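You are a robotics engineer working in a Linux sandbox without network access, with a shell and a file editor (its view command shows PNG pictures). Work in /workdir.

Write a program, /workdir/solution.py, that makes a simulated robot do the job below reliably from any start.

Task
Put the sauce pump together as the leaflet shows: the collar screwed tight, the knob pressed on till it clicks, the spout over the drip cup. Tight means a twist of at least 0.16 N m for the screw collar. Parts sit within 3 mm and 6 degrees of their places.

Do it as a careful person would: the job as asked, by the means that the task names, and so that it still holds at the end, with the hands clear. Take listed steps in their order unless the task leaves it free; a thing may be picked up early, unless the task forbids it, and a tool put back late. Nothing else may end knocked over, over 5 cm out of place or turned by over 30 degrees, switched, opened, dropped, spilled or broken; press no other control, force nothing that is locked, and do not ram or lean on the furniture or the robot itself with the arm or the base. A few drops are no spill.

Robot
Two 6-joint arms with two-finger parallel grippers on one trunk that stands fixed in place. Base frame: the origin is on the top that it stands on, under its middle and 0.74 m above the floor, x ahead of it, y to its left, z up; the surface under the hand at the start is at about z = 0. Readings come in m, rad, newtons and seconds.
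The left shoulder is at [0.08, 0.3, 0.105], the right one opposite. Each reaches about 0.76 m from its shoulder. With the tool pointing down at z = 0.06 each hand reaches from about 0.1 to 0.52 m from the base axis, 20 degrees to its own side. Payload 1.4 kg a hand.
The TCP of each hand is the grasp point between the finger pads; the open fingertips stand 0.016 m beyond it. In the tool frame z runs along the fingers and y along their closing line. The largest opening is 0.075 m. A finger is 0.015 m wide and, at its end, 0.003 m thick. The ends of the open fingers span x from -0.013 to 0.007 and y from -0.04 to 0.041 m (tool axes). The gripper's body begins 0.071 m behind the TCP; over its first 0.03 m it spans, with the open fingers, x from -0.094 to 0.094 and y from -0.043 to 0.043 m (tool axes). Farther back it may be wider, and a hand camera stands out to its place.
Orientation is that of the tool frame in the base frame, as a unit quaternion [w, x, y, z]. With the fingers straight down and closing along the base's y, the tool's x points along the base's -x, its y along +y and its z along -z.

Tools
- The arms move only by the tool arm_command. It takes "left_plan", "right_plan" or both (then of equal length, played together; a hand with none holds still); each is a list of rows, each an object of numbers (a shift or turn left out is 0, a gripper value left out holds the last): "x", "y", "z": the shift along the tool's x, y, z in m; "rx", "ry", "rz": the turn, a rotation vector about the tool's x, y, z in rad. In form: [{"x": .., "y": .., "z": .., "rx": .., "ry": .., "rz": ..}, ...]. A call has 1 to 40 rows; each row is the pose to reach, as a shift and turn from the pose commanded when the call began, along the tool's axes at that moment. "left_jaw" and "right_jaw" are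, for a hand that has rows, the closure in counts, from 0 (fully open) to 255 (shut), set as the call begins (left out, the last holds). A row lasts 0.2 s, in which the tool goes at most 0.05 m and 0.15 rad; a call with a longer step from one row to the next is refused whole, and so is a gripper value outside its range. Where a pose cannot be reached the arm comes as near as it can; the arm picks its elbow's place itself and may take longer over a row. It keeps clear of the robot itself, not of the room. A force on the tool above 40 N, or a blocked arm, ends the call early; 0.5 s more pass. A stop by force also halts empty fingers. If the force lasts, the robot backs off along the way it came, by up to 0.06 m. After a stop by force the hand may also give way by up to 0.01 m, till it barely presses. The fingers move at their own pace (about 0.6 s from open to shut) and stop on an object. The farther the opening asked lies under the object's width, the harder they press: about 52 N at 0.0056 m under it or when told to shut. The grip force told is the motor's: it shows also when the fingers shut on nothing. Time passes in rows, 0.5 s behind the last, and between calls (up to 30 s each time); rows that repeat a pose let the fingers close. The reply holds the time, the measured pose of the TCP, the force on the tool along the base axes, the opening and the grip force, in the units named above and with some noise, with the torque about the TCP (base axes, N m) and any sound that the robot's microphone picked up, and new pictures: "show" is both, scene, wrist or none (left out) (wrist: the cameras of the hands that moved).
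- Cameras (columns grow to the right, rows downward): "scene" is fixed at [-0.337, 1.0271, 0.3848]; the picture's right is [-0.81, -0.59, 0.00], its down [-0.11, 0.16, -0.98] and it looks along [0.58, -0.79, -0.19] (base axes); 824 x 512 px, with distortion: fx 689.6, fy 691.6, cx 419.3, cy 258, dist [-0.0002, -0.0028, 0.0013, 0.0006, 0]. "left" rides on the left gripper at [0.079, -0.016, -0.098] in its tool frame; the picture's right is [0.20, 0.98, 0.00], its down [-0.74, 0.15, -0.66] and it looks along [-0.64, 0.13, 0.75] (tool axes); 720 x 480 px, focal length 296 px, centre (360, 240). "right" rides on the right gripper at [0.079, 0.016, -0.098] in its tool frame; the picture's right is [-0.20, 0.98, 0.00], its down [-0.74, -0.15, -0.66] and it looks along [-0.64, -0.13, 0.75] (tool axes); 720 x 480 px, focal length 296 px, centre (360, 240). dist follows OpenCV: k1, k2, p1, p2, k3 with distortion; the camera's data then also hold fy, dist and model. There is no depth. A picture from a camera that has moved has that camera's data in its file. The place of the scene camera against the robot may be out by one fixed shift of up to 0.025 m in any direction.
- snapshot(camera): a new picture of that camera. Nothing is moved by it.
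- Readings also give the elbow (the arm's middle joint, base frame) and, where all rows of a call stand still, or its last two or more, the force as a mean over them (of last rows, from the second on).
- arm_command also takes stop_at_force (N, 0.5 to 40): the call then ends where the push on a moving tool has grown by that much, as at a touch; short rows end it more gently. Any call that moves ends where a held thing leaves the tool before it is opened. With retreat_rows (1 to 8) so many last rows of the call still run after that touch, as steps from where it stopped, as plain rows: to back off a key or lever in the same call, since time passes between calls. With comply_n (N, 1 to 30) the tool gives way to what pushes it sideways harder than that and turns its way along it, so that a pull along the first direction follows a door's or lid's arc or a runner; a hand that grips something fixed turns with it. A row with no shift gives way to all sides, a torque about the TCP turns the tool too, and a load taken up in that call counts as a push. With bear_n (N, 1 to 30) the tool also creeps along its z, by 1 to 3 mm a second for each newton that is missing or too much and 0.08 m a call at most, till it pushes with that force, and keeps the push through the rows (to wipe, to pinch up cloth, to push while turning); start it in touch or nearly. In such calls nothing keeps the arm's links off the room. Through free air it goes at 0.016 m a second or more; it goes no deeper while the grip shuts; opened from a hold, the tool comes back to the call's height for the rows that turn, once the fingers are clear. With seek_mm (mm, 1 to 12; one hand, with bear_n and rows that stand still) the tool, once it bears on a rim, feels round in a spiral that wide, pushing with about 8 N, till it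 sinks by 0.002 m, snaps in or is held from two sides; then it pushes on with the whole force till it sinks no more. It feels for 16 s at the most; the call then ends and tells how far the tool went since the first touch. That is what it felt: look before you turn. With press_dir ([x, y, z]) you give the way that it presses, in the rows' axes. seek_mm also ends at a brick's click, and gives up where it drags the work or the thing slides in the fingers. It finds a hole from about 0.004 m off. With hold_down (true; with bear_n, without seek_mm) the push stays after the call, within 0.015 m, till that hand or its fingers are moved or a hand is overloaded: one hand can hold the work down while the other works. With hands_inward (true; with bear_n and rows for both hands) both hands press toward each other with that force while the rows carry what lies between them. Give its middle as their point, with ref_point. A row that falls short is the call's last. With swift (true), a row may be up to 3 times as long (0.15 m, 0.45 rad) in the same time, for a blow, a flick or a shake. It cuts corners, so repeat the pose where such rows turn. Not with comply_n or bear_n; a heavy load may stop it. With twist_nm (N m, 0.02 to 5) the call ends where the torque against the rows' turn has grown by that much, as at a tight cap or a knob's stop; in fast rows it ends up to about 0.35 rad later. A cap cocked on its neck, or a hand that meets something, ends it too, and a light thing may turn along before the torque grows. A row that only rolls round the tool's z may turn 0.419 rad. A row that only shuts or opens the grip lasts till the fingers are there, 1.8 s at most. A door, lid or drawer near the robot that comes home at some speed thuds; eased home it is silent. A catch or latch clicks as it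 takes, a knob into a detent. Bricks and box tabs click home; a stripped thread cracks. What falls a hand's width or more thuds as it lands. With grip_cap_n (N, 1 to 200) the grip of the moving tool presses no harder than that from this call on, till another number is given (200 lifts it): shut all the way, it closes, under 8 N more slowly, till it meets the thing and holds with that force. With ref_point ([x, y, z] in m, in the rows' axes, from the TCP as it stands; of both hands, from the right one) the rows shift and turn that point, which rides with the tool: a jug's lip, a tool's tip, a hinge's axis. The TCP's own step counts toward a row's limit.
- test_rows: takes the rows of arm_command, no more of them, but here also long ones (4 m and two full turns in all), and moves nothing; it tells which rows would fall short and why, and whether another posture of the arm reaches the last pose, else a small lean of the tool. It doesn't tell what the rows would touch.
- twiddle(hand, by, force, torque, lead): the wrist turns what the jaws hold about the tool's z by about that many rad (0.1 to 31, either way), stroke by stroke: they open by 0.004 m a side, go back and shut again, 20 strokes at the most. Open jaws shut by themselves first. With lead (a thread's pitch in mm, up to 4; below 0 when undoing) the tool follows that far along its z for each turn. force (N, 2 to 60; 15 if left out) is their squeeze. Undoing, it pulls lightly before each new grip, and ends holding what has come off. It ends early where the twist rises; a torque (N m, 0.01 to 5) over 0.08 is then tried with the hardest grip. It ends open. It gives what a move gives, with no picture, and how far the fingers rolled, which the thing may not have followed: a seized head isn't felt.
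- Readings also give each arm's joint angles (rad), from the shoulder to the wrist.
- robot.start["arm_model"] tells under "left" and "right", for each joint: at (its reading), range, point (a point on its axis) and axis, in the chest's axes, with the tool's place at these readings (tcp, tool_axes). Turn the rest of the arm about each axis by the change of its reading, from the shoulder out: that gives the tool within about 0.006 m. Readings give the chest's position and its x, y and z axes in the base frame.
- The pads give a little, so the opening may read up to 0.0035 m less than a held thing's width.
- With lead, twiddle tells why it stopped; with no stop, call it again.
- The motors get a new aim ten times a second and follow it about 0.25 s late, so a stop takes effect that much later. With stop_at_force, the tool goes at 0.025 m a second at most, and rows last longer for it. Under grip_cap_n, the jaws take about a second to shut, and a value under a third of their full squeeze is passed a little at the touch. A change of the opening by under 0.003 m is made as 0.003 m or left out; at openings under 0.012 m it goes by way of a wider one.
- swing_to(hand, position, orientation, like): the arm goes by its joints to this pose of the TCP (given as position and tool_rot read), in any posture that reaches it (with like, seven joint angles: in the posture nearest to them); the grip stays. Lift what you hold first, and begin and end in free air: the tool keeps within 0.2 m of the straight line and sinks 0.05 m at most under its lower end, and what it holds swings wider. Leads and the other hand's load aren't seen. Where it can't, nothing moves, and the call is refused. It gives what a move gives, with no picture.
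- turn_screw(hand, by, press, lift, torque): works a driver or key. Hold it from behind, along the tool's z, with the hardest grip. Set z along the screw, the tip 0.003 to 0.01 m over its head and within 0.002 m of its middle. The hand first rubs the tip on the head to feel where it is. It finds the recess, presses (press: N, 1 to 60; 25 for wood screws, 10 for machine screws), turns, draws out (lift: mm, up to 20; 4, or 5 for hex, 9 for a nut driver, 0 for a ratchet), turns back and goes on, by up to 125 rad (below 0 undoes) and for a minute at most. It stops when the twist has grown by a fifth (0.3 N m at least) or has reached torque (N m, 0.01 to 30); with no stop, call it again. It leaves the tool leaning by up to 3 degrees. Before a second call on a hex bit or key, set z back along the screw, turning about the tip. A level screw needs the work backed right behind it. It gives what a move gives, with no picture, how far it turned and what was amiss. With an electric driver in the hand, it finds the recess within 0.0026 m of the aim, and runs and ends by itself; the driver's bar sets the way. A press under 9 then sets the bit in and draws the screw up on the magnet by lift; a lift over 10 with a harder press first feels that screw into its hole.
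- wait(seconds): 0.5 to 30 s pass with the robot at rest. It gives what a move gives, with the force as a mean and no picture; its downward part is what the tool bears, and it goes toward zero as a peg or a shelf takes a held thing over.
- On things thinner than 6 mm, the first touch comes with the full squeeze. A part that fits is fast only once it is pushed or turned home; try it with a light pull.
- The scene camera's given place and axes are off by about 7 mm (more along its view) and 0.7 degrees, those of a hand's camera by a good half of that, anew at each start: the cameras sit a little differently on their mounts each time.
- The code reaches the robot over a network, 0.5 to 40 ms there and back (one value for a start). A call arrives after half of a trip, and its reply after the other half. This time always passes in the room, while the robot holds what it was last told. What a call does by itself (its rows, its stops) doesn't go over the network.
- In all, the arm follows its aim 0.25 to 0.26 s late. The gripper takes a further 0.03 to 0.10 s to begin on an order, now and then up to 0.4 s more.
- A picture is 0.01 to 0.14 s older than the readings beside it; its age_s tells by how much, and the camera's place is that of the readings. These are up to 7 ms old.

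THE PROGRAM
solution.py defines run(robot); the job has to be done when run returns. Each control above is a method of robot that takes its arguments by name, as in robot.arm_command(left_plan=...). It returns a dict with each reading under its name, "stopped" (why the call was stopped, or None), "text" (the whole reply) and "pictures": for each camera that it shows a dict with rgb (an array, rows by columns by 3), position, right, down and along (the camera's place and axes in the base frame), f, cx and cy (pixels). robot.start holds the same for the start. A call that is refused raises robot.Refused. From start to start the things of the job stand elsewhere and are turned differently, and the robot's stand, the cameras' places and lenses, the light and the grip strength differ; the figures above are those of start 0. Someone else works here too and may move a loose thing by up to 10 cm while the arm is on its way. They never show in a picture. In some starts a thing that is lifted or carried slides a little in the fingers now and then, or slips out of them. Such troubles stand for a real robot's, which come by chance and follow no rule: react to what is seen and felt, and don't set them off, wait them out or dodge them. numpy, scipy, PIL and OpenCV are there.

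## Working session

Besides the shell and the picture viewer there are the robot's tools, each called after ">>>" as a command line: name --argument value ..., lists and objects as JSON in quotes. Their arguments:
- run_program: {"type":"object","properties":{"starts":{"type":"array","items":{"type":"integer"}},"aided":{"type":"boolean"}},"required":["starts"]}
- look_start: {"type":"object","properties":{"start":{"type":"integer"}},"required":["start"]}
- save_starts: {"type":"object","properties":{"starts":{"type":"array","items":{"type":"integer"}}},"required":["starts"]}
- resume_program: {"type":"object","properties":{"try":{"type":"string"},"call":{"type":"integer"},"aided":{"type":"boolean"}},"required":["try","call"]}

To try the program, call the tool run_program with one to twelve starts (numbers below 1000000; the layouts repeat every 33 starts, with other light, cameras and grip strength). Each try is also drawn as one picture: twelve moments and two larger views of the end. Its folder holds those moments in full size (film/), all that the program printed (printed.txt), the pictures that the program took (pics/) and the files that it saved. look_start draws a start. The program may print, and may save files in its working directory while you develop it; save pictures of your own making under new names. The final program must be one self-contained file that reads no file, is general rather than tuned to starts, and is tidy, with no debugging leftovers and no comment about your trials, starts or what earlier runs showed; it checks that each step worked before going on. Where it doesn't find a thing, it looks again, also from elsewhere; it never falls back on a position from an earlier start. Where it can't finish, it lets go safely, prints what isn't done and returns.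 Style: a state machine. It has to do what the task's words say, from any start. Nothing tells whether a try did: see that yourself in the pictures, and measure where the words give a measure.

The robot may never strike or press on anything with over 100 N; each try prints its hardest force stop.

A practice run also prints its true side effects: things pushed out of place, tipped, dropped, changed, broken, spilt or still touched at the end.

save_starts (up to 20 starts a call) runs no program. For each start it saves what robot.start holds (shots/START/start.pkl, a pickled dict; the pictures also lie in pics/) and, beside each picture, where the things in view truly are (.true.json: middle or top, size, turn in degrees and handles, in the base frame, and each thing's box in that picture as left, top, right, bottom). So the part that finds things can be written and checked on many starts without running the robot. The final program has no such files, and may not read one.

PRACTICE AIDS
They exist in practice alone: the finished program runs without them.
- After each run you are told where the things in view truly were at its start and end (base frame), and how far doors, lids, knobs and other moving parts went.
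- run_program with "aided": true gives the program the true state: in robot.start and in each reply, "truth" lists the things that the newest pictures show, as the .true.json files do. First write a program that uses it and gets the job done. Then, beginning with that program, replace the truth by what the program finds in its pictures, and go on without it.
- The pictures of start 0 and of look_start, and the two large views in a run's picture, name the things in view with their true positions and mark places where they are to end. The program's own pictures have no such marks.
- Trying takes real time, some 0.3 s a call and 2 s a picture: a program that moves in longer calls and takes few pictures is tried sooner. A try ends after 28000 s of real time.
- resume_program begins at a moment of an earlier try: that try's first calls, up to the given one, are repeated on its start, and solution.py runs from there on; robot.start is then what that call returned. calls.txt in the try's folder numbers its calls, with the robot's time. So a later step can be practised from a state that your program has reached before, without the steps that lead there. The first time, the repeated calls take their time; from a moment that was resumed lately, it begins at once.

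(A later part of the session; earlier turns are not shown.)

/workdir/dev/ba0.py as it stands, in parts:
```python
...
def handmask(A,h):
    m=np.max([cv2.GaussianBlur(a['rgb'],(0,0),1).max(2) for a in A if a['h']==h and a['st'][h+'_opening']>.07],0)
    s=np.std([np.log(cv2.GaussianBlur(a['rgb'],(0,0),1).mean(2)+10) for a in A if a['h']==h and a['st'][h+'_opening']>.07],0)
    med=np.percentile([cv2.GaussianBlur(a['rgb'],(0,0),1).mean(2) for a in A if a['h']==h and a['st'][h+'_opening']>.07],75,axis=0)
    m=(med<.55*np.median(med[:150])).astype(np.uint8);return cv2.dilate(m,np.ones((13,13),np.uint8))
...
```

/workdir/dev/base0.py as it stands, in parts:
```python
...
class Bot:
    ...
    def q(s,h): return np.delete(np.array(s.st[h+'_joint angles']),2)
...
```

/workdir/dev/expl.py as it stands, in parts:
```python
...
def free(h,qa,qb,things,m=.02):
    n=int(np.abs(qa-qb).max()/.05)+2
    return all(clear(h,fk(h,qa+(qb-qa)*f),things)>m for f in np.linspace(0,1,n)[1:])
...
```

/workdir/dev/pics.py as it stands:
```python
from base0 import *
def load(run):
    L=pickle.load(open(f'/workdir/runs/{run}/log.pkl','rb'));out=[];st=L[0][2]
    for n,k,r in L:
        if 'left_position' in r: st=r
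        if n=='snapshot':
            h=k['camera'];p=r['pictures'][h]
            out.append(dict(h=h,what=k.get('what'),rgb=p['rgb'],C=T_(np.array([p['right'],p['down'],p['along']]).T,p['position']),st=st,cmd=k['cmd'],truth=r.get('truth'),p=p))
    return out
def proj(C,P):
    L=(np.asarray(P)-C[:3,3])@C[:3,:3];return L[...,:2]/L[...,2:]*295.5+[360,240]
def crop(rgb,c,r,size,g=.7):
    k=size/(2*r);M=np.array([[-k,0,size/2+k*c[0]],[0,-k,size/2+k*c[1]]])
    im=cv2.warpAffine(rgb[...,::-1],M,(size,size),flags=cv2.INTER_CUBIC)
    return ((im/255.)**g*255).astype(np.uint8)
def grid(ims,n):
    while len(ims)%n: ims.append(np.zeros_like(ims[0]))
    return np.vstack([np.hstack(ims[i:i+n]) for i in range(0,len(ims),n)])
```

```bash
mkdir -p /workdir/dev/src; cd /workdir/dev; cat > src/a_geometry.py <<'E'
import itertools

import cv2
import numpy as np
from scipy.spatial import ConvexHull
from scipy.spatial.transform import Rotation

# ---------------------------------------------------------------------------
# Geometry. Poses are 4x4 matrices; a twist is (shift, turn about the origin).
# ---------------------------------------------------------------------------

MM = 0.001
DEG = np.pi / 180
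EX, EY, EZ = np.eye(3)


def unit(v):
    return v / (np.linalg.norm(v, axis=-1, keepdims=True) + 1e-12)


def skew(v):
    return np.array([[0, -v[2], v[1]], [v[2], 0, -v[0]], [-v[1], v[0], 0]])


def turn(vector):
    """The rotation matrix of a rotation vector."""
    return cv2.Rodrigues(np.asarray(vector, float))[0]


def turn_vector(matrix):
    return Rotation.from_matrix(matrix).as_rotvec()


def about(axis, angle):
    """Rotation matrices about one axis by an angle or an array of angles."""
    k = skew(axis)
    angle = np.asarray(angle, float)[..., None, None]
    return np.eye(3) + np.sin(angle) * k + (1 - np.cos(angle)) * (k @ k)


def pose(place=(0, 0, 0), rotation=np.eye(3)):
    place = np.asarray(place, float)
    matrix = np.zeros(np.broadcast_shapes(place.shape[:-1], rotation.shape[:-2]) + (4, 4))
    matrix[..., :3, :3], matrix[..., :3, 3], matrix[..., 3, 3] = rotation, place, 1
    return matrix


def inverse(matrix):
    back = np.swapaxes(matrix[..., :3, :3], -1, -2)
    return pose(-(back @ matrix[..., :3, 3:])[..., 0], back)


def moved(matrix, points):
    """Points (n, 3) carried by one pose or by a stack of poses."""
    return points @ np.swapaxes(matrix[..., :3, :3], -1, -2) + matrix[..., None, :3, 3]


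def shifted(matrix, shift):
    return pose(shift) @ matrix


def upright(x, y, z=0.0, yaw=0.0):
    return pose((x, y, z), about(EZ, yaw))


def yaw_of(matrix):
    return np.arctan2(matrix[1, 0], matrix[0, 0])


def wrapped(angle, period=2 * np.pi):
    return (angle + period / 2) % period - period / 2


def nudged(matrix, step):
    """A pose after a small step (shift, turn) along its own axes."""
    return matrix @ pose(step[:3], turn(step[3:]))


def step_between(a, b):
    relative = inverse(a) @ b
    return np.r_[relative[:3, 3], turn_vector(relative[:3, :3])]


def adjoint(matrix):
    """Maps a step along a pose's own axes to a twist in the outer frame."""
    rotation = matrix[:3, :3]
    return np.block([[rotation, skew(matrix[:3, 3]) @ rotation], [np.zeros((3, 3)), rotation]])


def between(a, b, count):
    """Poses on the straight way from a to b, without a."""
    part = np.arange(1, count + 1)[:, None] / count
    turns = Rotation.from_rotvec(part * step_between(a, b)[3:]).as_matrix()
    return pose(a[:3, 3] + part * (b[:3, 3] - a[:3, 3]), a[:3, :3] @ turns)


# ---------------------------------------------------------------------------
# Kinematics of the two arms, which mirror each other.
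# ---------------------------------------------------------------------------

SIDES = {"left": 1, "right": -1}
JOINT_LOW = np.array([-2.583, -1.536, 0.035, -1.536, 0.035, -2.059])
JOINT_HIGH = np.array([3.019, 2.059, 3.054, 1.536, 3.107, 2.059])
JOINT_SQUARE = np.array([0, 0, np.pi / 2, 0, np.pi / 2, 0])
TOOL_DOWN = np.diag([-1.0, 1.0, -1.0])


def tool_rotation(heading, tilt):
    """The tool pointing down, leant by tilt toward heading, with level fingers."""
    return about(EZ, heading) @ about(EY, -np.asarray(tilt)) @ TOOL_DOWN


class Chain:
    """One arm, described in the posture with the upper arm up and the rest level."""

    def __init__(self, side):
        self.sign = s = SIDES[side]
        self.root = np.array([0.06, 0.3 * s, 0.105])
        self.points = self.root + np.array([[0, 0, 0], [0.02, 0, 0], [0.02, 0, 0.264], [0.265, 0, 0.324],
                                            [0.339, 0, 0.324], [0.339, 0, 0.324]])
        self.axes = np.array([-s * EZ, EY, EY, EY, s * EZ, -s * EX])
        self.tool = pose(self.root + [0.5053, 0, 0.28], about(EY, np.pi / 2))
        along = unit(np.array([-0.6436, 0.1334 * s, 0.7536]))
        right = unit(np.array([0.203 * s, 0.9792, 0.0]))
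        self.camera = pose((0.079, -0.016 * s, -0.098), np.c_[right, unit(np.cross(along, right)), along])
        self.camera[:3, :3] = turn(turn_vector(self.camera[:3, :3]))

    def links(self, q):
        """How each link has moved from the square posture, for joint angles (..., 6)."""
        links, total = [], np.eye(4)
        for i, (point, axis) in enumerate(zip(self.points, self.axes)):
            rotation = about(axis, q[..., i] - JOINT_SQUARE[i])
            total = total @ pose(point - rotation @ point, rotation)
            links.append(total)
        return links

    def forward(self, q):
        return self.links(q)[-1] @ self.tool

    def twists(self, q):
        """The twist that each joint gives the tool, as columns."""
        columns = []
        for link, point, axis in zip(self.links(q), self.points, self.axes):
            way = link[:3, :3] @ axis
            columns.append(np.r_[skew(link[:3, :3] @ point + link[:3, 3]) @ way, way])
        return np.array(columns).T

    def joints(self, tool):
        """Joint angles for tool poses (..., 4, 4); not-a-number beyond the arm's length."""
        rotation = tool[..., :3, :3]
        wrist = tool[..., :3, 3] - 0.044 * rotation[..., 0] - 0.1663 * rotation[..., 2] - self.root
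        swing = np.arctan2(wrist[..., 1], wrist[..., 0])
        local = about(EZ, -swing) @ rotation
        yaw = np.arcsin(np.clip(local[..., 1, 2], -1, 1))
        pitch = wrapped(np.arctan2(-local[..., 2, 2], local[..., 0, 2]) - np.pi / 2) + np.pi / 2
        rest = about(EZ, -yaw) @ about(EY, -pitch) @ local
        roll = np.arctan2(rest[..., 2, 1], rest[..., 1, 1])
        out = np.hypot(wrist[..., 0], wrist[..., 1]) - 0.02 - 0.074 * np.cos(pitch)
        up = wrist[..., 2] + 0.074 * np.sin(pitch)
        upper, fore = 0.264, np.hypot(0.245, 0.06)
        cosine = (out ** 2 + up ** 2 - upper ** 2 - fore ** 2) / (2 * upper * fore)
        bend = np.arccos(np.where(np.abs(cosine) <= 1, cosine, np.nan))
        shoulder = np.arctan2(out, up) - np.arctan2(fore * np.sin(bend), upper + fore * np.cos(bend))
        elbow = bend + np.arctan2(0.06, 0.245)
        return np.stack([-self.sign * swing, shoulder, elbow, pitch - shoulder - elbow + np.pi / 2,
                         np.pi / 2 + self.sign * yaw, -self.sign * roll], -1)


def joint_room(q):
    """How far the joint that is nearest to its end is from it; below zero if out of reach."""
    return np.nan_to_num(np.minimum(q - JOINT_LOW, JOINT_HIGH - q).min(-1), nan=-1.0)


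CHAINS = {side: Chain(side) for side in SIDES}
E
cat > src/b_shape.py <<'E'


# ---------------------------------------------------------------------------
# Shapes: convex solids (for hiding and for clearance) and edges (for fitting).
# ---------------------------------------------------------------------------

class Shape:
    """A rigid body. It is drawn in millimetres and answers in metres."""

    def __init__(self):
        self._solids, self._edges, self._corners = [], [], []

    def solid(self, corners, sign=1):
        """The convex hull of some corners; with sign -1 it is a hole in the other solids."""
        corners = np.asarray(corners, float) * MM
        planes = ConvexHull(corners).equations
        planes = planes[np.unique(planes.round(6) + 0.0, axis=0, return_index=True)[1]]
        self._solids.append((planes, sign))
        self._corners.append(corners)

    def edge(self, points, tangents, radius=0.0, slack=0.6):
        """Edge points. With a radius they are the axis of a rod, whose two outlines are the edges."""
        for signed in ((radius, -radius) if radius else (0.0,)):
            extra = np.tile([signed * MM, slack * MM, len(self._edges)], (len(points), 1))
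            self._edges.append(np.c_[np.asarray(points) * MM, unit(np.asarray(tangents, float)), extra])

    def line(self, a, b, radius=0.0, trim=1.0, slack=0.6):
        a, b = np.array(a, float), np.array(b, float)
        length = np.linalg.norm(b - a)
        count = int(length / 1.5 + 0.37)
        if count:
            part = (trim + (np.arange(count) + 0.5) / count * (length - 2 * trim)) / length
            self.edge(a + part[:, None] * (b - a), np.tile(b - a, (count, 1)), radius, slack)

    def circle(self, radius, z, x=0.0, y=0.0, slack=0.6):
        angle = np.linspace(0, 2 * np.pi, int(radius * 4.2 + 0.37), endpoint=False)
        cos, sin = np.cos(angle), np.sin(angle)
        self.edge(np.c_[x + radius * cos, y + radius * sin, z + 0 * cos], np.c_[-sin, cos, 0 * cos], slack=slack)

    def rectangle(self, width, length, z, y=0.0, trim=1.0, slack=0.6):
        corners = [(i * width / 2, y + j * length / 2, z) for i, j in ((-1, -1), (1, -1), (1, 1), (-1, 1))]
        for a, b in zip(corners, corners[1:] + corners[:1]):
            self.line(a, b, trim=trim, slack=slack)

    def box(self, width, length, low, high, y=0.0, sign=1, corner=0.0, edges="low high side"):
        """An upright box, its four upright edges rounded by corner."""
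        signs = list(itertools.product((-1, 1), repeat=2))
        outline = [(i * (width / 2 - a), y + j * (length / 2 - b))
                   for i, j in signs for a, b in ((corner, 0), (0, corner))]
        self.solid([(*point, z) for point in outline for z in (low, high)], sign)
        for name, z in (("low", low), ("high", high)):
            if name in edges:
                self.rectangle(width, length, z, y, trim=corner + 1)
        if "side" in edges:
            for i, j in signs:
                x0, y0 = i * (width / 2 - corner), y + j * (length / 2 - corner)
                self.line((x0, y0, low), (x0, y0, high), radius=corner)

    def cylinder(self, radius, low, high, x=0.0, y=0.0, sign=1, edges="low high side"):
        """An upright cylinder or, with sign -1, a bore."""
        angle = np.arange(16) * np.pi / 8
        reach = radius if sign > 0 else radius / np.cos(np.pi / 16)
        self.solid([(x + reach * np.cos(a), y + reach * np.sin(a), z) for a in angle for z in (low, high)], sign)
        for name, z in (("low", low), ("high", high)):
            if name in edges:
                self.circle(radius, z, x, y)
        if "side" in edges and sign > 0:
            self.line((x, y, low), (x, y, high), radius=radius, trim=0.5)

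    def pipe(self, path, radius):
        """A round pipe along a path in the plane x = 0."""
        path = np.array(path, float)
        angle = np.arange(8) * np.pi / 4
        for a, b in zip(path, path[1:]):
            ring = 0.95 * radius * (np.outer(np.cos(angle), EX) + np.outer(np.sin(angle), np.cross(unit(b - a), EX)))
            self.solid(np.r_[a + ring, b + ring])
            self.line(a, b, radius=radius, trim=0.0, slack=1.5)

    def done(self):
        self.planes = np.concatenate([planes for planes, _ in self._solids])
        self.firsts = np.cumsum([0] + [len(planes) for planes, _ in self._solids[:-1]])
        self.signs = np.array([sign for _, sign in self._solids])
        table = np.concatenate(self._edges) if self._edges else np.zeros((0, 9))
        self.points, self.tangents = table[:, :3], table[:, 3:6]
        self.radii, self.slacks, self.runs = table[:, 6], table[:, 7], table[:, 8]
        corners = np.concatenate(self._corners)
        self.low, self.high = corners.min(0), corners.max(0)
        self.middle = (self.low + self.high) / 2
        self.reach = np.linalg.norm(corners - self.middle, axis=1).max()
        return self

    def outline(self, eye):
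        """The edge points as seen from eye, in the shape's frame."""
        sight = eye - self.points
        sight -= (sight * self.tangents).sum(1, keepdims=True) * self.tangents
        distance = np.linalg.norm(sight, axis=1, keepdims=True) + 1e-9
        lean = np.clip(np.abs(self.radii[:, None]) / distance, 0, 1)
        aside = np.cross(self.tangents, sight / distance) * np.sqrt(1 - lean ** 2)
        return self.points + self.radii[:, None] * aside + np.abs(self.radii[:, None]) * lean * sight / distance

    def material(self, points, eye):
        """How much material lies between each point and the eye."""
        way = eye - points
        rate = way @ self.planes[:, :3].T
        rate[rate == 0] = 1e-12
        cross = -(points @ self.planes[:, :3].T + self.planes[:, 3]) / rate
        enter = np.maximum.reduceat(np.where(rate < 0, cross, 0), self.firsts, axis=1).clip(0, 1)
        leave = np.minimum.reduceat(np.where(rate > 0, cross, 1), self.firsts, axis=1).clip(0, 1)
        return np.maximum(leave - enter, 0) @ self.signs * np.linalg.norm(way, axis=1)

    def distance(self, points):
        """A lower bound of each point's distance from the shape, its holes taken as filled."""
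        each = np.maximum.reduceat(points @ self.planes[:, :3].T + self.planes[:, 3], self.firsts, axis=1)
        return each[:, self.signs > 0].min(1)
E
cat > src/d_picture.py <<'E'


# ---------------------------------------------------------------------------
# Pictures and the edges in them.
# ---------------------------------------------------------------------------

OPPONENTS = np.array([[0.3, 0.5, 0.2], [1.2, 0.6, -1.8], [1.2, -1.2, 0.0]], np.float32)
BINS = 8


def sample(image, places):
    """The image at places (n, m, 2), interpolated."""
    return cv2.remap(image, places.astype(np.float32), None, cv2.INTER_LINEAR, borderMode=cv2.BORDER_REPLICATE)


class Picture:
    """One picture of a hand camera, with its gradients in units of its own grain."""

    def __init__(self, data):
        self.rgb = np.ascontiguousarray(data["rgb"][..., :3])
        self.focal = float(data["f"])
        self.centre = np.array([data["cx"], data["cy"]], float) - 0.5
        self.size = np.array(self.rgb.shape[1::-1])
        level = float(np.median(self.rgb[::4, ::4][:45]))
        tones = cv2.transform(np.log(self.rgb.astype(np.float32) + max(0.6 * level, 20)), OPPONENTS)
        fine = np.dstack([cv2.GaussianBlur(tones[..., c], (0, 0), blur) for c, blur in enumerate((0.6, 1.0, 1.0))])
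        fine -= cv2.GaussianBlur(tones, (0, 0), 3.5)
        self.gx = cv2.Scharr(fine, -1, 1, 0, scale=1 / 32)
        self.gy = cv2.Scharr(fine, -1, 0, 1, scale=1 / 32)
        grain = np.percentile(np.abs(self.gx[:180:2, ::3]).reshape(-1, 3), 35, axis=0) * 2.2
        grain = np.maximum(np.maximum(grain, 0.7 * grain[0]), 0.0012).astype(np.float32)
        self.gx /= grain
        self.gy /= grain
        self._chamfer = None

    def project(self, local):
        return local[..., :2] / np.maximum(local[..., 2:], 1e-3) * self.focal + self.centre

    def inside(self, pixels, border=3):
        return ((pixels >= border) & (pixels <= self.size - 1 - border)).all(-1)

    def peaks(self, pixels, normals, reach):
        """The edges that cross each normal within reach: offsets and beliefs, both (n, m)."""
        offsets = np.arange(-reach - 1, reach + 1.01, 0.5)
        along = normals[:, None, ::-1] * [1, -1]
        places = pixels[:, None] + offsets[:, None] * normals[:, None]
        gx, gy = (sum(sample(g, places + k * along) for k in (-1.3, 0, 1.3)) / 3 for g in (self.gx, self.gy))
        nx, ny = normals.astype(np.float32).T[..., None, None]
        across = np.linalg.norm(gx * nx + gy * ny, axis=2)
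        askew = np.linalg.norm(gx * ny - gy * nx, axis=2)
        across = cv2.GaussianBlur(across, (3, 1), 0)
        before, here, after = across[:, :-2], across[:, 1:-1], across[:, 2:]
        strongest = cv2.dilate(across, np.ones((1, 11), np.uint8))[:, 1:-1] + 1e-6
        belief = here ** 4 / (here ** 4 + 3.0 ** 4) * np.minimum(1.6 * here / strongest, 1) ** 2
        belief *= (here > before) & (here >= after) & (askew[:, 1:-1] < 0.55 * here + 0.8)
        refined = 0.25 * (before - after) / np.minimum(before - 2 * here + after, -1e-6)
        best = np.argsort(-belief, axis=1)[:, :max(3, int(reach * 0.7))]
        return (np.take_along_axis(offsets[1:-1] + refined.clip(-0.5, 0.5), best, 1),
                np.take_along_axis(belief, best, 1))

    def chamfer(self):
        """For each direction of the normal, every pixel's distance to such an edge, in quarter pixels."""
        if self._chamfer is None:
            cos = cv2.GaussianBlur((self.gx ** 2 - self.gy ** 2).sum(2), (0, 0), 0.8)
            sin = cv2.GaussianBlur(2 * (self.gx * self.gy).sum(2), (0, 0), 0.8)
            size, angle = np.sqrt(np.hypot(cos, sin)) * 50, np.arctan2(sin, cos) / 2
            dx, dy = (np.clip(size * f(angle), -3e4, 3e4).astype(np.int16) for f in (np.cos, np.sin))
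            edges = cv2.Canny(dx, dy, 110, 190, L2gradient=True)
            _, labels, stats, _ = cv2.connectedComponentsWithStats(edges)
            rows, columns = np.nonzero((edges > 0) & (stats[labels, cv2.CC_STAT_AREA] >= 6))
            maps = []
            for k in range(BINS):
                near = np.abs(wrapped(angle[rows, columns] - k * np.pi / BINS, np.pi)) < 0.85 * np.pi / BINS
                blank = np.ones(edges.shape, np.uint8)
                blank[rows[near], columns[near]] = 0
                maps.append(cv2.convertScaleAbs(cv2.distanceTransform(blank, cv2.DIST_L2, 3), alpha=4))
            self._chamfer = np.array(maps)
        return self._chamfer


def direction_bin(normals):
    return np.rint(np.arctan2(normals[..., 1], normals[..., 0]) / np.pi * BINS).astype(int) % BINS
E
cat > dims.py <<'E'
D0=dict(
base=dict(w=110,l=210,t=12,jy=30.5,jw=67,jl=129,jiw=61,jil=123,jh=37,cy=-65,cw=67,cl=59,ciw=61,cil=53,ch=18),
jar=dict(w=58,l=120,h=100,iw=53,il=115,c=4,f=3),
cup=dict(w=58,l=50,h=20,iw=53,il=45,c=4,f=3),
lid=dict(w=58,l=120,h=14,p=8,pw=50,pl=112,by=28,bw=34,sy=-30,sw=18),
barrel=dict(r=16,k0=74,kw=32,f0=86,f1=92,fr=24,nr=16.5,h=104,br=13),
ball=dict(r=8),
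plunger=dict(pr=12,ph=13,r=4.5,h=85),
ring=dict(r=13,h=14,br=5.5),
collar=dict(r=21,h=18,br=5.5),
knob=dict(r=20,h=28,h1=26,h0=16,sr=11),
holder=dict(w=200,l=70,t=8,sx=75,sr=9,sh=58,px=0,pr=5,ph=22,bx=-70,brr=6,bh=13),
spout=dict(r=5.5,k0=75,kw=16,f0=85,f1=90,fw=26,top=134,out=68,end=108,b=12,pr=6))
def build(name,D,Shape,np):
    class O: pass
    d=O();d.__dict__.update(D);s=Shape()
    if name=='base':
        s.box(d.w,d.l,0,d.t)
        s.box(d.jw,d.jl,d.t,d.jh,d.jy);s.box(d.jiw,d.jil,d.t,d.jh,d.jy,-1)
        s.box(d.cw,d.cl,d.t,d.ch,d.cy);s.box(d.ciw,d.cil,d.t,d.ch,d.cy,-1)
    if name in('jar','cup'):
        s.box(d.w,d.l,0,d.h,corner=d.c);s.box(d.iw,d.il,d.f,d.h,sign=-1,corner=1.5,edges='high')
    if name=='lid':
        s.box(d.w,d.l,d.p,d.h);s.box(d.pw,d.pl,0,d.p,edges='low side')
        s.box(d.bw,d.bw,0,d.h,d.by,-1,edges='low high');s.box(d.sw,d.sw,0,d.h,d.sy,-1,edges='low high')
    if name=='barrel':
        s.cylinder(d.r,0,d.k0,edges='low side');s.box(d.kw,d.kw,d.k0,d.f0,edges='low side');s.cylinder(d.fr,d.f0,d.f1);s.cylinder(d.nr,d.f1,d.h);s.cylinder(d.br,8,d.h,sign=-1,edges='high')
    if name=='ball':
        a=np.arange(20);z=(a+.5)/20;t=np.c_[np.sqrt(1-z*z)*np.cos(2.4*a),np.sqrt(1-z*z)*np.sin(2.4*a),z]
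        s.solid(np.r_[t,-t]*d.r*.98+[0,0,8]);s.edge(np.tile([0,0,8.],(20,1)),t,d.r)
    if name=='plunger':
        s.cylinder(d.pr,0,d.ph);s.cylinder(d.r,d.ph,d.h)
    if name in('ring','collar'):
        s.cylinder(d.r,0,d.h);s.cylinder(d.br,0,d.h,sign=-1,edges='high')
    if name=='knob':
        s.cylinder(d.sr,0,d.h0,edges='low side');s.cylinder(d.r,d.h0,d.h1)
    if name=='holder':
        s.box(d.w,d.l,0,d.t);s.cylinder(d.sr,d.t,d.sh,d.sx);s.cylinder(d.pr,d.t,d.ph,d.px);s.cylinder(d.brr,d.t,d.bh,d.bx)
    if name=='spout':
        s.cylinder(d.r,0,d.k0,edges='low side');s.box(d.kw,d.kw,d.k0,d.f0,edges='low side');s.box(d.fw,d.fw,d.f0,d.f1)
        a=np.linspace(0,np.pi/2,4)
        s.pipe([(0,0,d.f1)]+[(0,-d.b+d.b*np.cos(t),d.top-d.b+d.b*np.sin(t)) for t in a]+[(0,-d.out+d.b-d.b*np.sin(t),d.top-d.b+d.b*np.cos(t)) for t in a]+[(0,-d.out,d.end)],d.pr)
        s.circle(d.pr,d.end,0,-d.out)
    return s.done()
E
cat > mk.py <<'E'
import glob,re
src=''.join(open(f).read() for f in sorted(glob.glob('/workdir/dev/src/*.py')))
open('/workdir/dev/sol.py','w').write(src)
E
python3 mk.py; cat > mba.py <<'E'
# batch fit of cameras, object poses and dimensions
import sys,json,pickle,copy
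import pics,ba0
from sol import *
from dims import *
import scipy.sparse as sp
np.set_printoptions(precision=2,suppress=True,linewidth=170)
def truth(start):
    out={}
    for t in json.load(open(f'/workdir/shots/{start}/pics/000_scene.true.json'))['things']:
        n=t['name'].split()[-1];c=t['centre']
        out[n]=upright(c[0],c[1],0,t['yaw']*DEG)
    h=out['holder'];s=out['spout'];p=moved(h,np.array([[.075,0,.008]]))[0]
    out['spout']=upright(*p,yaw_of(s))
    return out
def seen(pic,C,name,S,O,mask,space=2.5):
    s=S[name];eye=moved(inverse(O[name]),C[None,:3,3])[0];P=s.outline(eye);X=moved(O[name],P);L=moved(inverse(C),X);uv=pic.project(L)
    k=np.nonzero((L[:,2]>.04)&pic.inside(uv,6))[0]
    k=k[mask[uv[k,1].astype(int),uv[k,0].astype(int)]==0]
    if not len(k): return None
    m=sum(S[n].material(moved(inverse(O[n]),X[k]),moved(inverse(O[n]),C[None,:3,3])[0]) for n in S)
    k=k[m<s.slacks[k]]
    t=s.tangents[k]@(C[:3,:3].T@O[name][:3,:3]).T;L=L[k]
    tt=t[:,:2]-L[:,:2]/L[:,2:]*t[:,2:];n=unit(tt[:,::-1]*[1,-1])
    key=np.c_[(uv[k]/space).astype(int),s.runs[k]];u=np.unique(key,axis=0,return_index=True)[1];k,n,L=k[u],n[u],L[u]
    if len(k)<4: return None
    g=np.c_[n,-(n*L[:,:2]).sum(1)/L[:,2]]*pic.focal/L[:,2:]@C[:3,:3].T
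    return dict(k=k,uv=uv[k],n=n,X=X[k],g=g,J=np.c_[g,np.cross(X[k],g)],eye=eye,P=P[k],depth=L[:,2])
def crowd(v):
    d=v['uv'][:,None]-v['uv'][None];a=np.abs((d*v['n'][:,None]).sum(2));b=np.linalg.norm(d,axis=2)
    return ((a>.5)&(a<2.5)&(b<3.2)&(np.abs(v['n']@v['n'].T)>.9)).any(1)
def draw(a,S,O,k=2,c=None,r=None):
    im=((a['rgb'][...,::-1]/255.)**.7*255).astype(np.uint8);im=cv2.resize(im,None,fx=k,fy=k,interpolation=cv2.INTER_CUBIC)
    for n in S:
        v=seen(a['pic'],a['T'],n,S,O,a['mask'],4)
        if v:
            for p in v['uv']: cv2.circle(im,tuple(((p+.5)*k*4-2).astype(int)),3,(0,255,0),-1,cv2.LINE_AA,2)
    return im[::-1,::-1]
def coarse(a,S,O,sig):
    V=[v for v in (seen(a['pic'],a['T'],n,S,O,a['mask'],5) for n in S) if v]
    if not V: return
    X=np.concatenate([v['X'] for v in V]);b=direction_bin(np.concatenate([v['n'] for v in V]));ch=a['pic'].chamfer();rng=np.random.default_rng(0)
    mu=np.zeros(6);Lc=np.diag(sig)
    for w in (5,4,3,2.5,2,1.5,1.5):
        d=mu+rng.normal(size=(500,6))@Lc.T
        T=a['T']@pose(d[:,:3],Rotation.from_rotvec(d[:,3:]).as_matrix());uv=np.rint(a['pic'].project(moved(inverse(T),X))).astype(int).clip(0,[719,479])
        sc=np.exp(-(ch[b,uv[...,1],uv[...,0]]/4/w)**2/2).mean(1)-.002*((d/sig)**2).sum(1)
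        e=d[np.argsort(-sc)[:30]];mu=e.mean(0);Lc=np.linalg.cholesky(np.cov(e.T)*1.3+np.diag(sig*.02)**2)
    a['T']=nudged(a['T'],mu)
def solve(A,D,O,O0,sigmas,free,dsig=2.,D0=None):
    names=list(O);keys=[(n,k) for n in names if n in D for k in D[n] if free(n,k)]
    nc=6*len(A);no=6*len(names);N=nc+no+len(keys)
    for sg in sigmas:
        S={n:build(n,D[n],Shape,np) for n in names};dS={}
        for n,k in keys:
            for e in (.02,-.02):
                s=build(n,{**D[n],k:D[n][k]+e},Shape,np)
                if len(s.points)==len(S[n].points): dS[n,k]=(s,e);break
        H=np.zeros((N,N));g=np.zeros(N);st={n:[] for n in names}
        for i,a in enumerate(A):
            a['n']=0
            for j,n in enumerate(names):
                v=seen(a['pic'],a['T'],n,S,O,a['mask'])
                if not v: continue
                off,bel=a['pic'].peaks(v['uv'],v['n'],max(3,int(3*sg)))
                p=bel*np.exp(-(off/sg)**2/2);w=p.sum(1)/(p.sum(1)+.15);r=(p*off).sum(1)/(p.sum(1)+1e-9);w*=np.where(crowd(v),.1,1)
                kk=[m for m,key in enumerate(keys) if key[0]==n and key in dS]
                Jd=[(((dS[keys[m]][0].outline(v['eye'])[v['k']]-v['P'])@O[n][:3,:3].T)*v['g']).sum(1)/dS[keys[m]][1] for m in kk]
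                J=np.c_[-v['J']@adjoint(a['T']),v['J']@adjoint(O[n])]
                if Jd: J=np.c_[J,np.array(Jd).T]
                ix=np.r_[6*i:6*i+6,nc+6*j:nc+6*j+6,nc+no+np.array(kk,int)]
                H[np.ix_(ix,ix)]+=(J.T*w)@J;g[ix]+=J.T@(w*r);st[n].append((w.sum(),len(w),(w*r*r).sum()));a['n']+=w.sum()
                a['H']=H[6*i:6*i+6,6*i:6*i+6]
        def prior(s,r,sig):
            ix=np.arange(s,s+len(r));H[ix,ix]+=1/np.array(sig)**2;g[ix]+=r/np.array(sig)**2
        for i,a in enumerate(A): prior(6*i,step_between(a['T'],a['T0']),[.01]*3+[.03]*3)
        for j,n in enumerate(names): prior(nc+6*j,step_between(O[n],O0[n]),[.0003,.0003,1e-5,1e-4,1e-4,.005] if n!='spout' else [.002,.002,1e-5,.03,.03,.02])
        for m,(n,k) in enumerate(keys): prior(nc+no+m,np.array([(D0 or D)[n][k]-D[n][k]]),[dsig])
        x=np.linalg.solve(H,g)*1.3
        for i,a in enumerate(A): a['T']=nudged(a['T'],x[6*i:6*i+6])
        for j,n in enumerate(names): O[n]=nudged(O[n],x[nc+6*j:nc+6*j+6])
        for m,(n,k) in enumerate(keys): D[n][k]+=x[nc+no+m]
    print({n:(round(np.sum(v,0)[0]/np.sum(v,0)[1],2).item(),round((np.sum(v,0)[2]/np.sum(v,0)[0])**.5,2).item()) for n,v in st.items() if v})
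    return {n:build(n,D[n],Shape,np) for n in names}
def prep(runs,x):
    A=[a for r in runs for a in pics.load(r) if a['what'] not in('jaw','hand')];M={h:ba0.handmask(A,h) for h in SIDES}
    for a in A:
        a['q']=CHAINS[a['h']].joints(a['C']@inverse(CHAINS[a['h']].camera));a['pic']=Picture(a['p']);a['mask']=M[a['h']]
        a['T']=ba0.cam(a,x[:12] if a['h']=='left' else x[12:]);a['T0']=a['T'].copy()
    return A
if __name__=='__main__':
    A=prep(['007_start10','008_start10'],pickle.load(open('cal_008_start10.pkl','rb')))
    O=truth(10);del O['spring'],O['leaflet'];O0=copy.deepcopy(O);D=copy.deepcopy(D0)
    S={n:build(n,D[n],Shape,np) for n in O}
    for a in A: coarse(a,S,O,np.array([.004]*3+[.012]*3));a['pic']._chamfer=None
    S=solve(A,D,O,O0,(2,2,1.5,1.5),lambda n,k:False)
    pickle.dump(([a['T'] for a in A],O,D),open('mba1.pkl','wb'))
    cv2.imwrite('/tmp/v/a.jpg',pics.grid([draw(A[i],S,O,1.4) for i in (2,29,16,39)],2))
E
time python3 mba.py
```

```text
{'base': (0.63, 0.68), 'jar': (0.61, 0.52), 'cup': (0.57, 0.68), 'lid': (0.67, 0.68), 'barrel': (0.67, 0.73), 'ball': (0.74, 0.67), 'plunger': (0.71, 0.71), 'ring': (0.61, 0.79), 'spout': (0.58, 1.07), 'collar': (0.74, 0.53), 'knob': (0.72, 0.58), 'holder': (0.7, 0.8)}
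real	0m38.967s
user	0m57.302s
sys	0m2.246s
```

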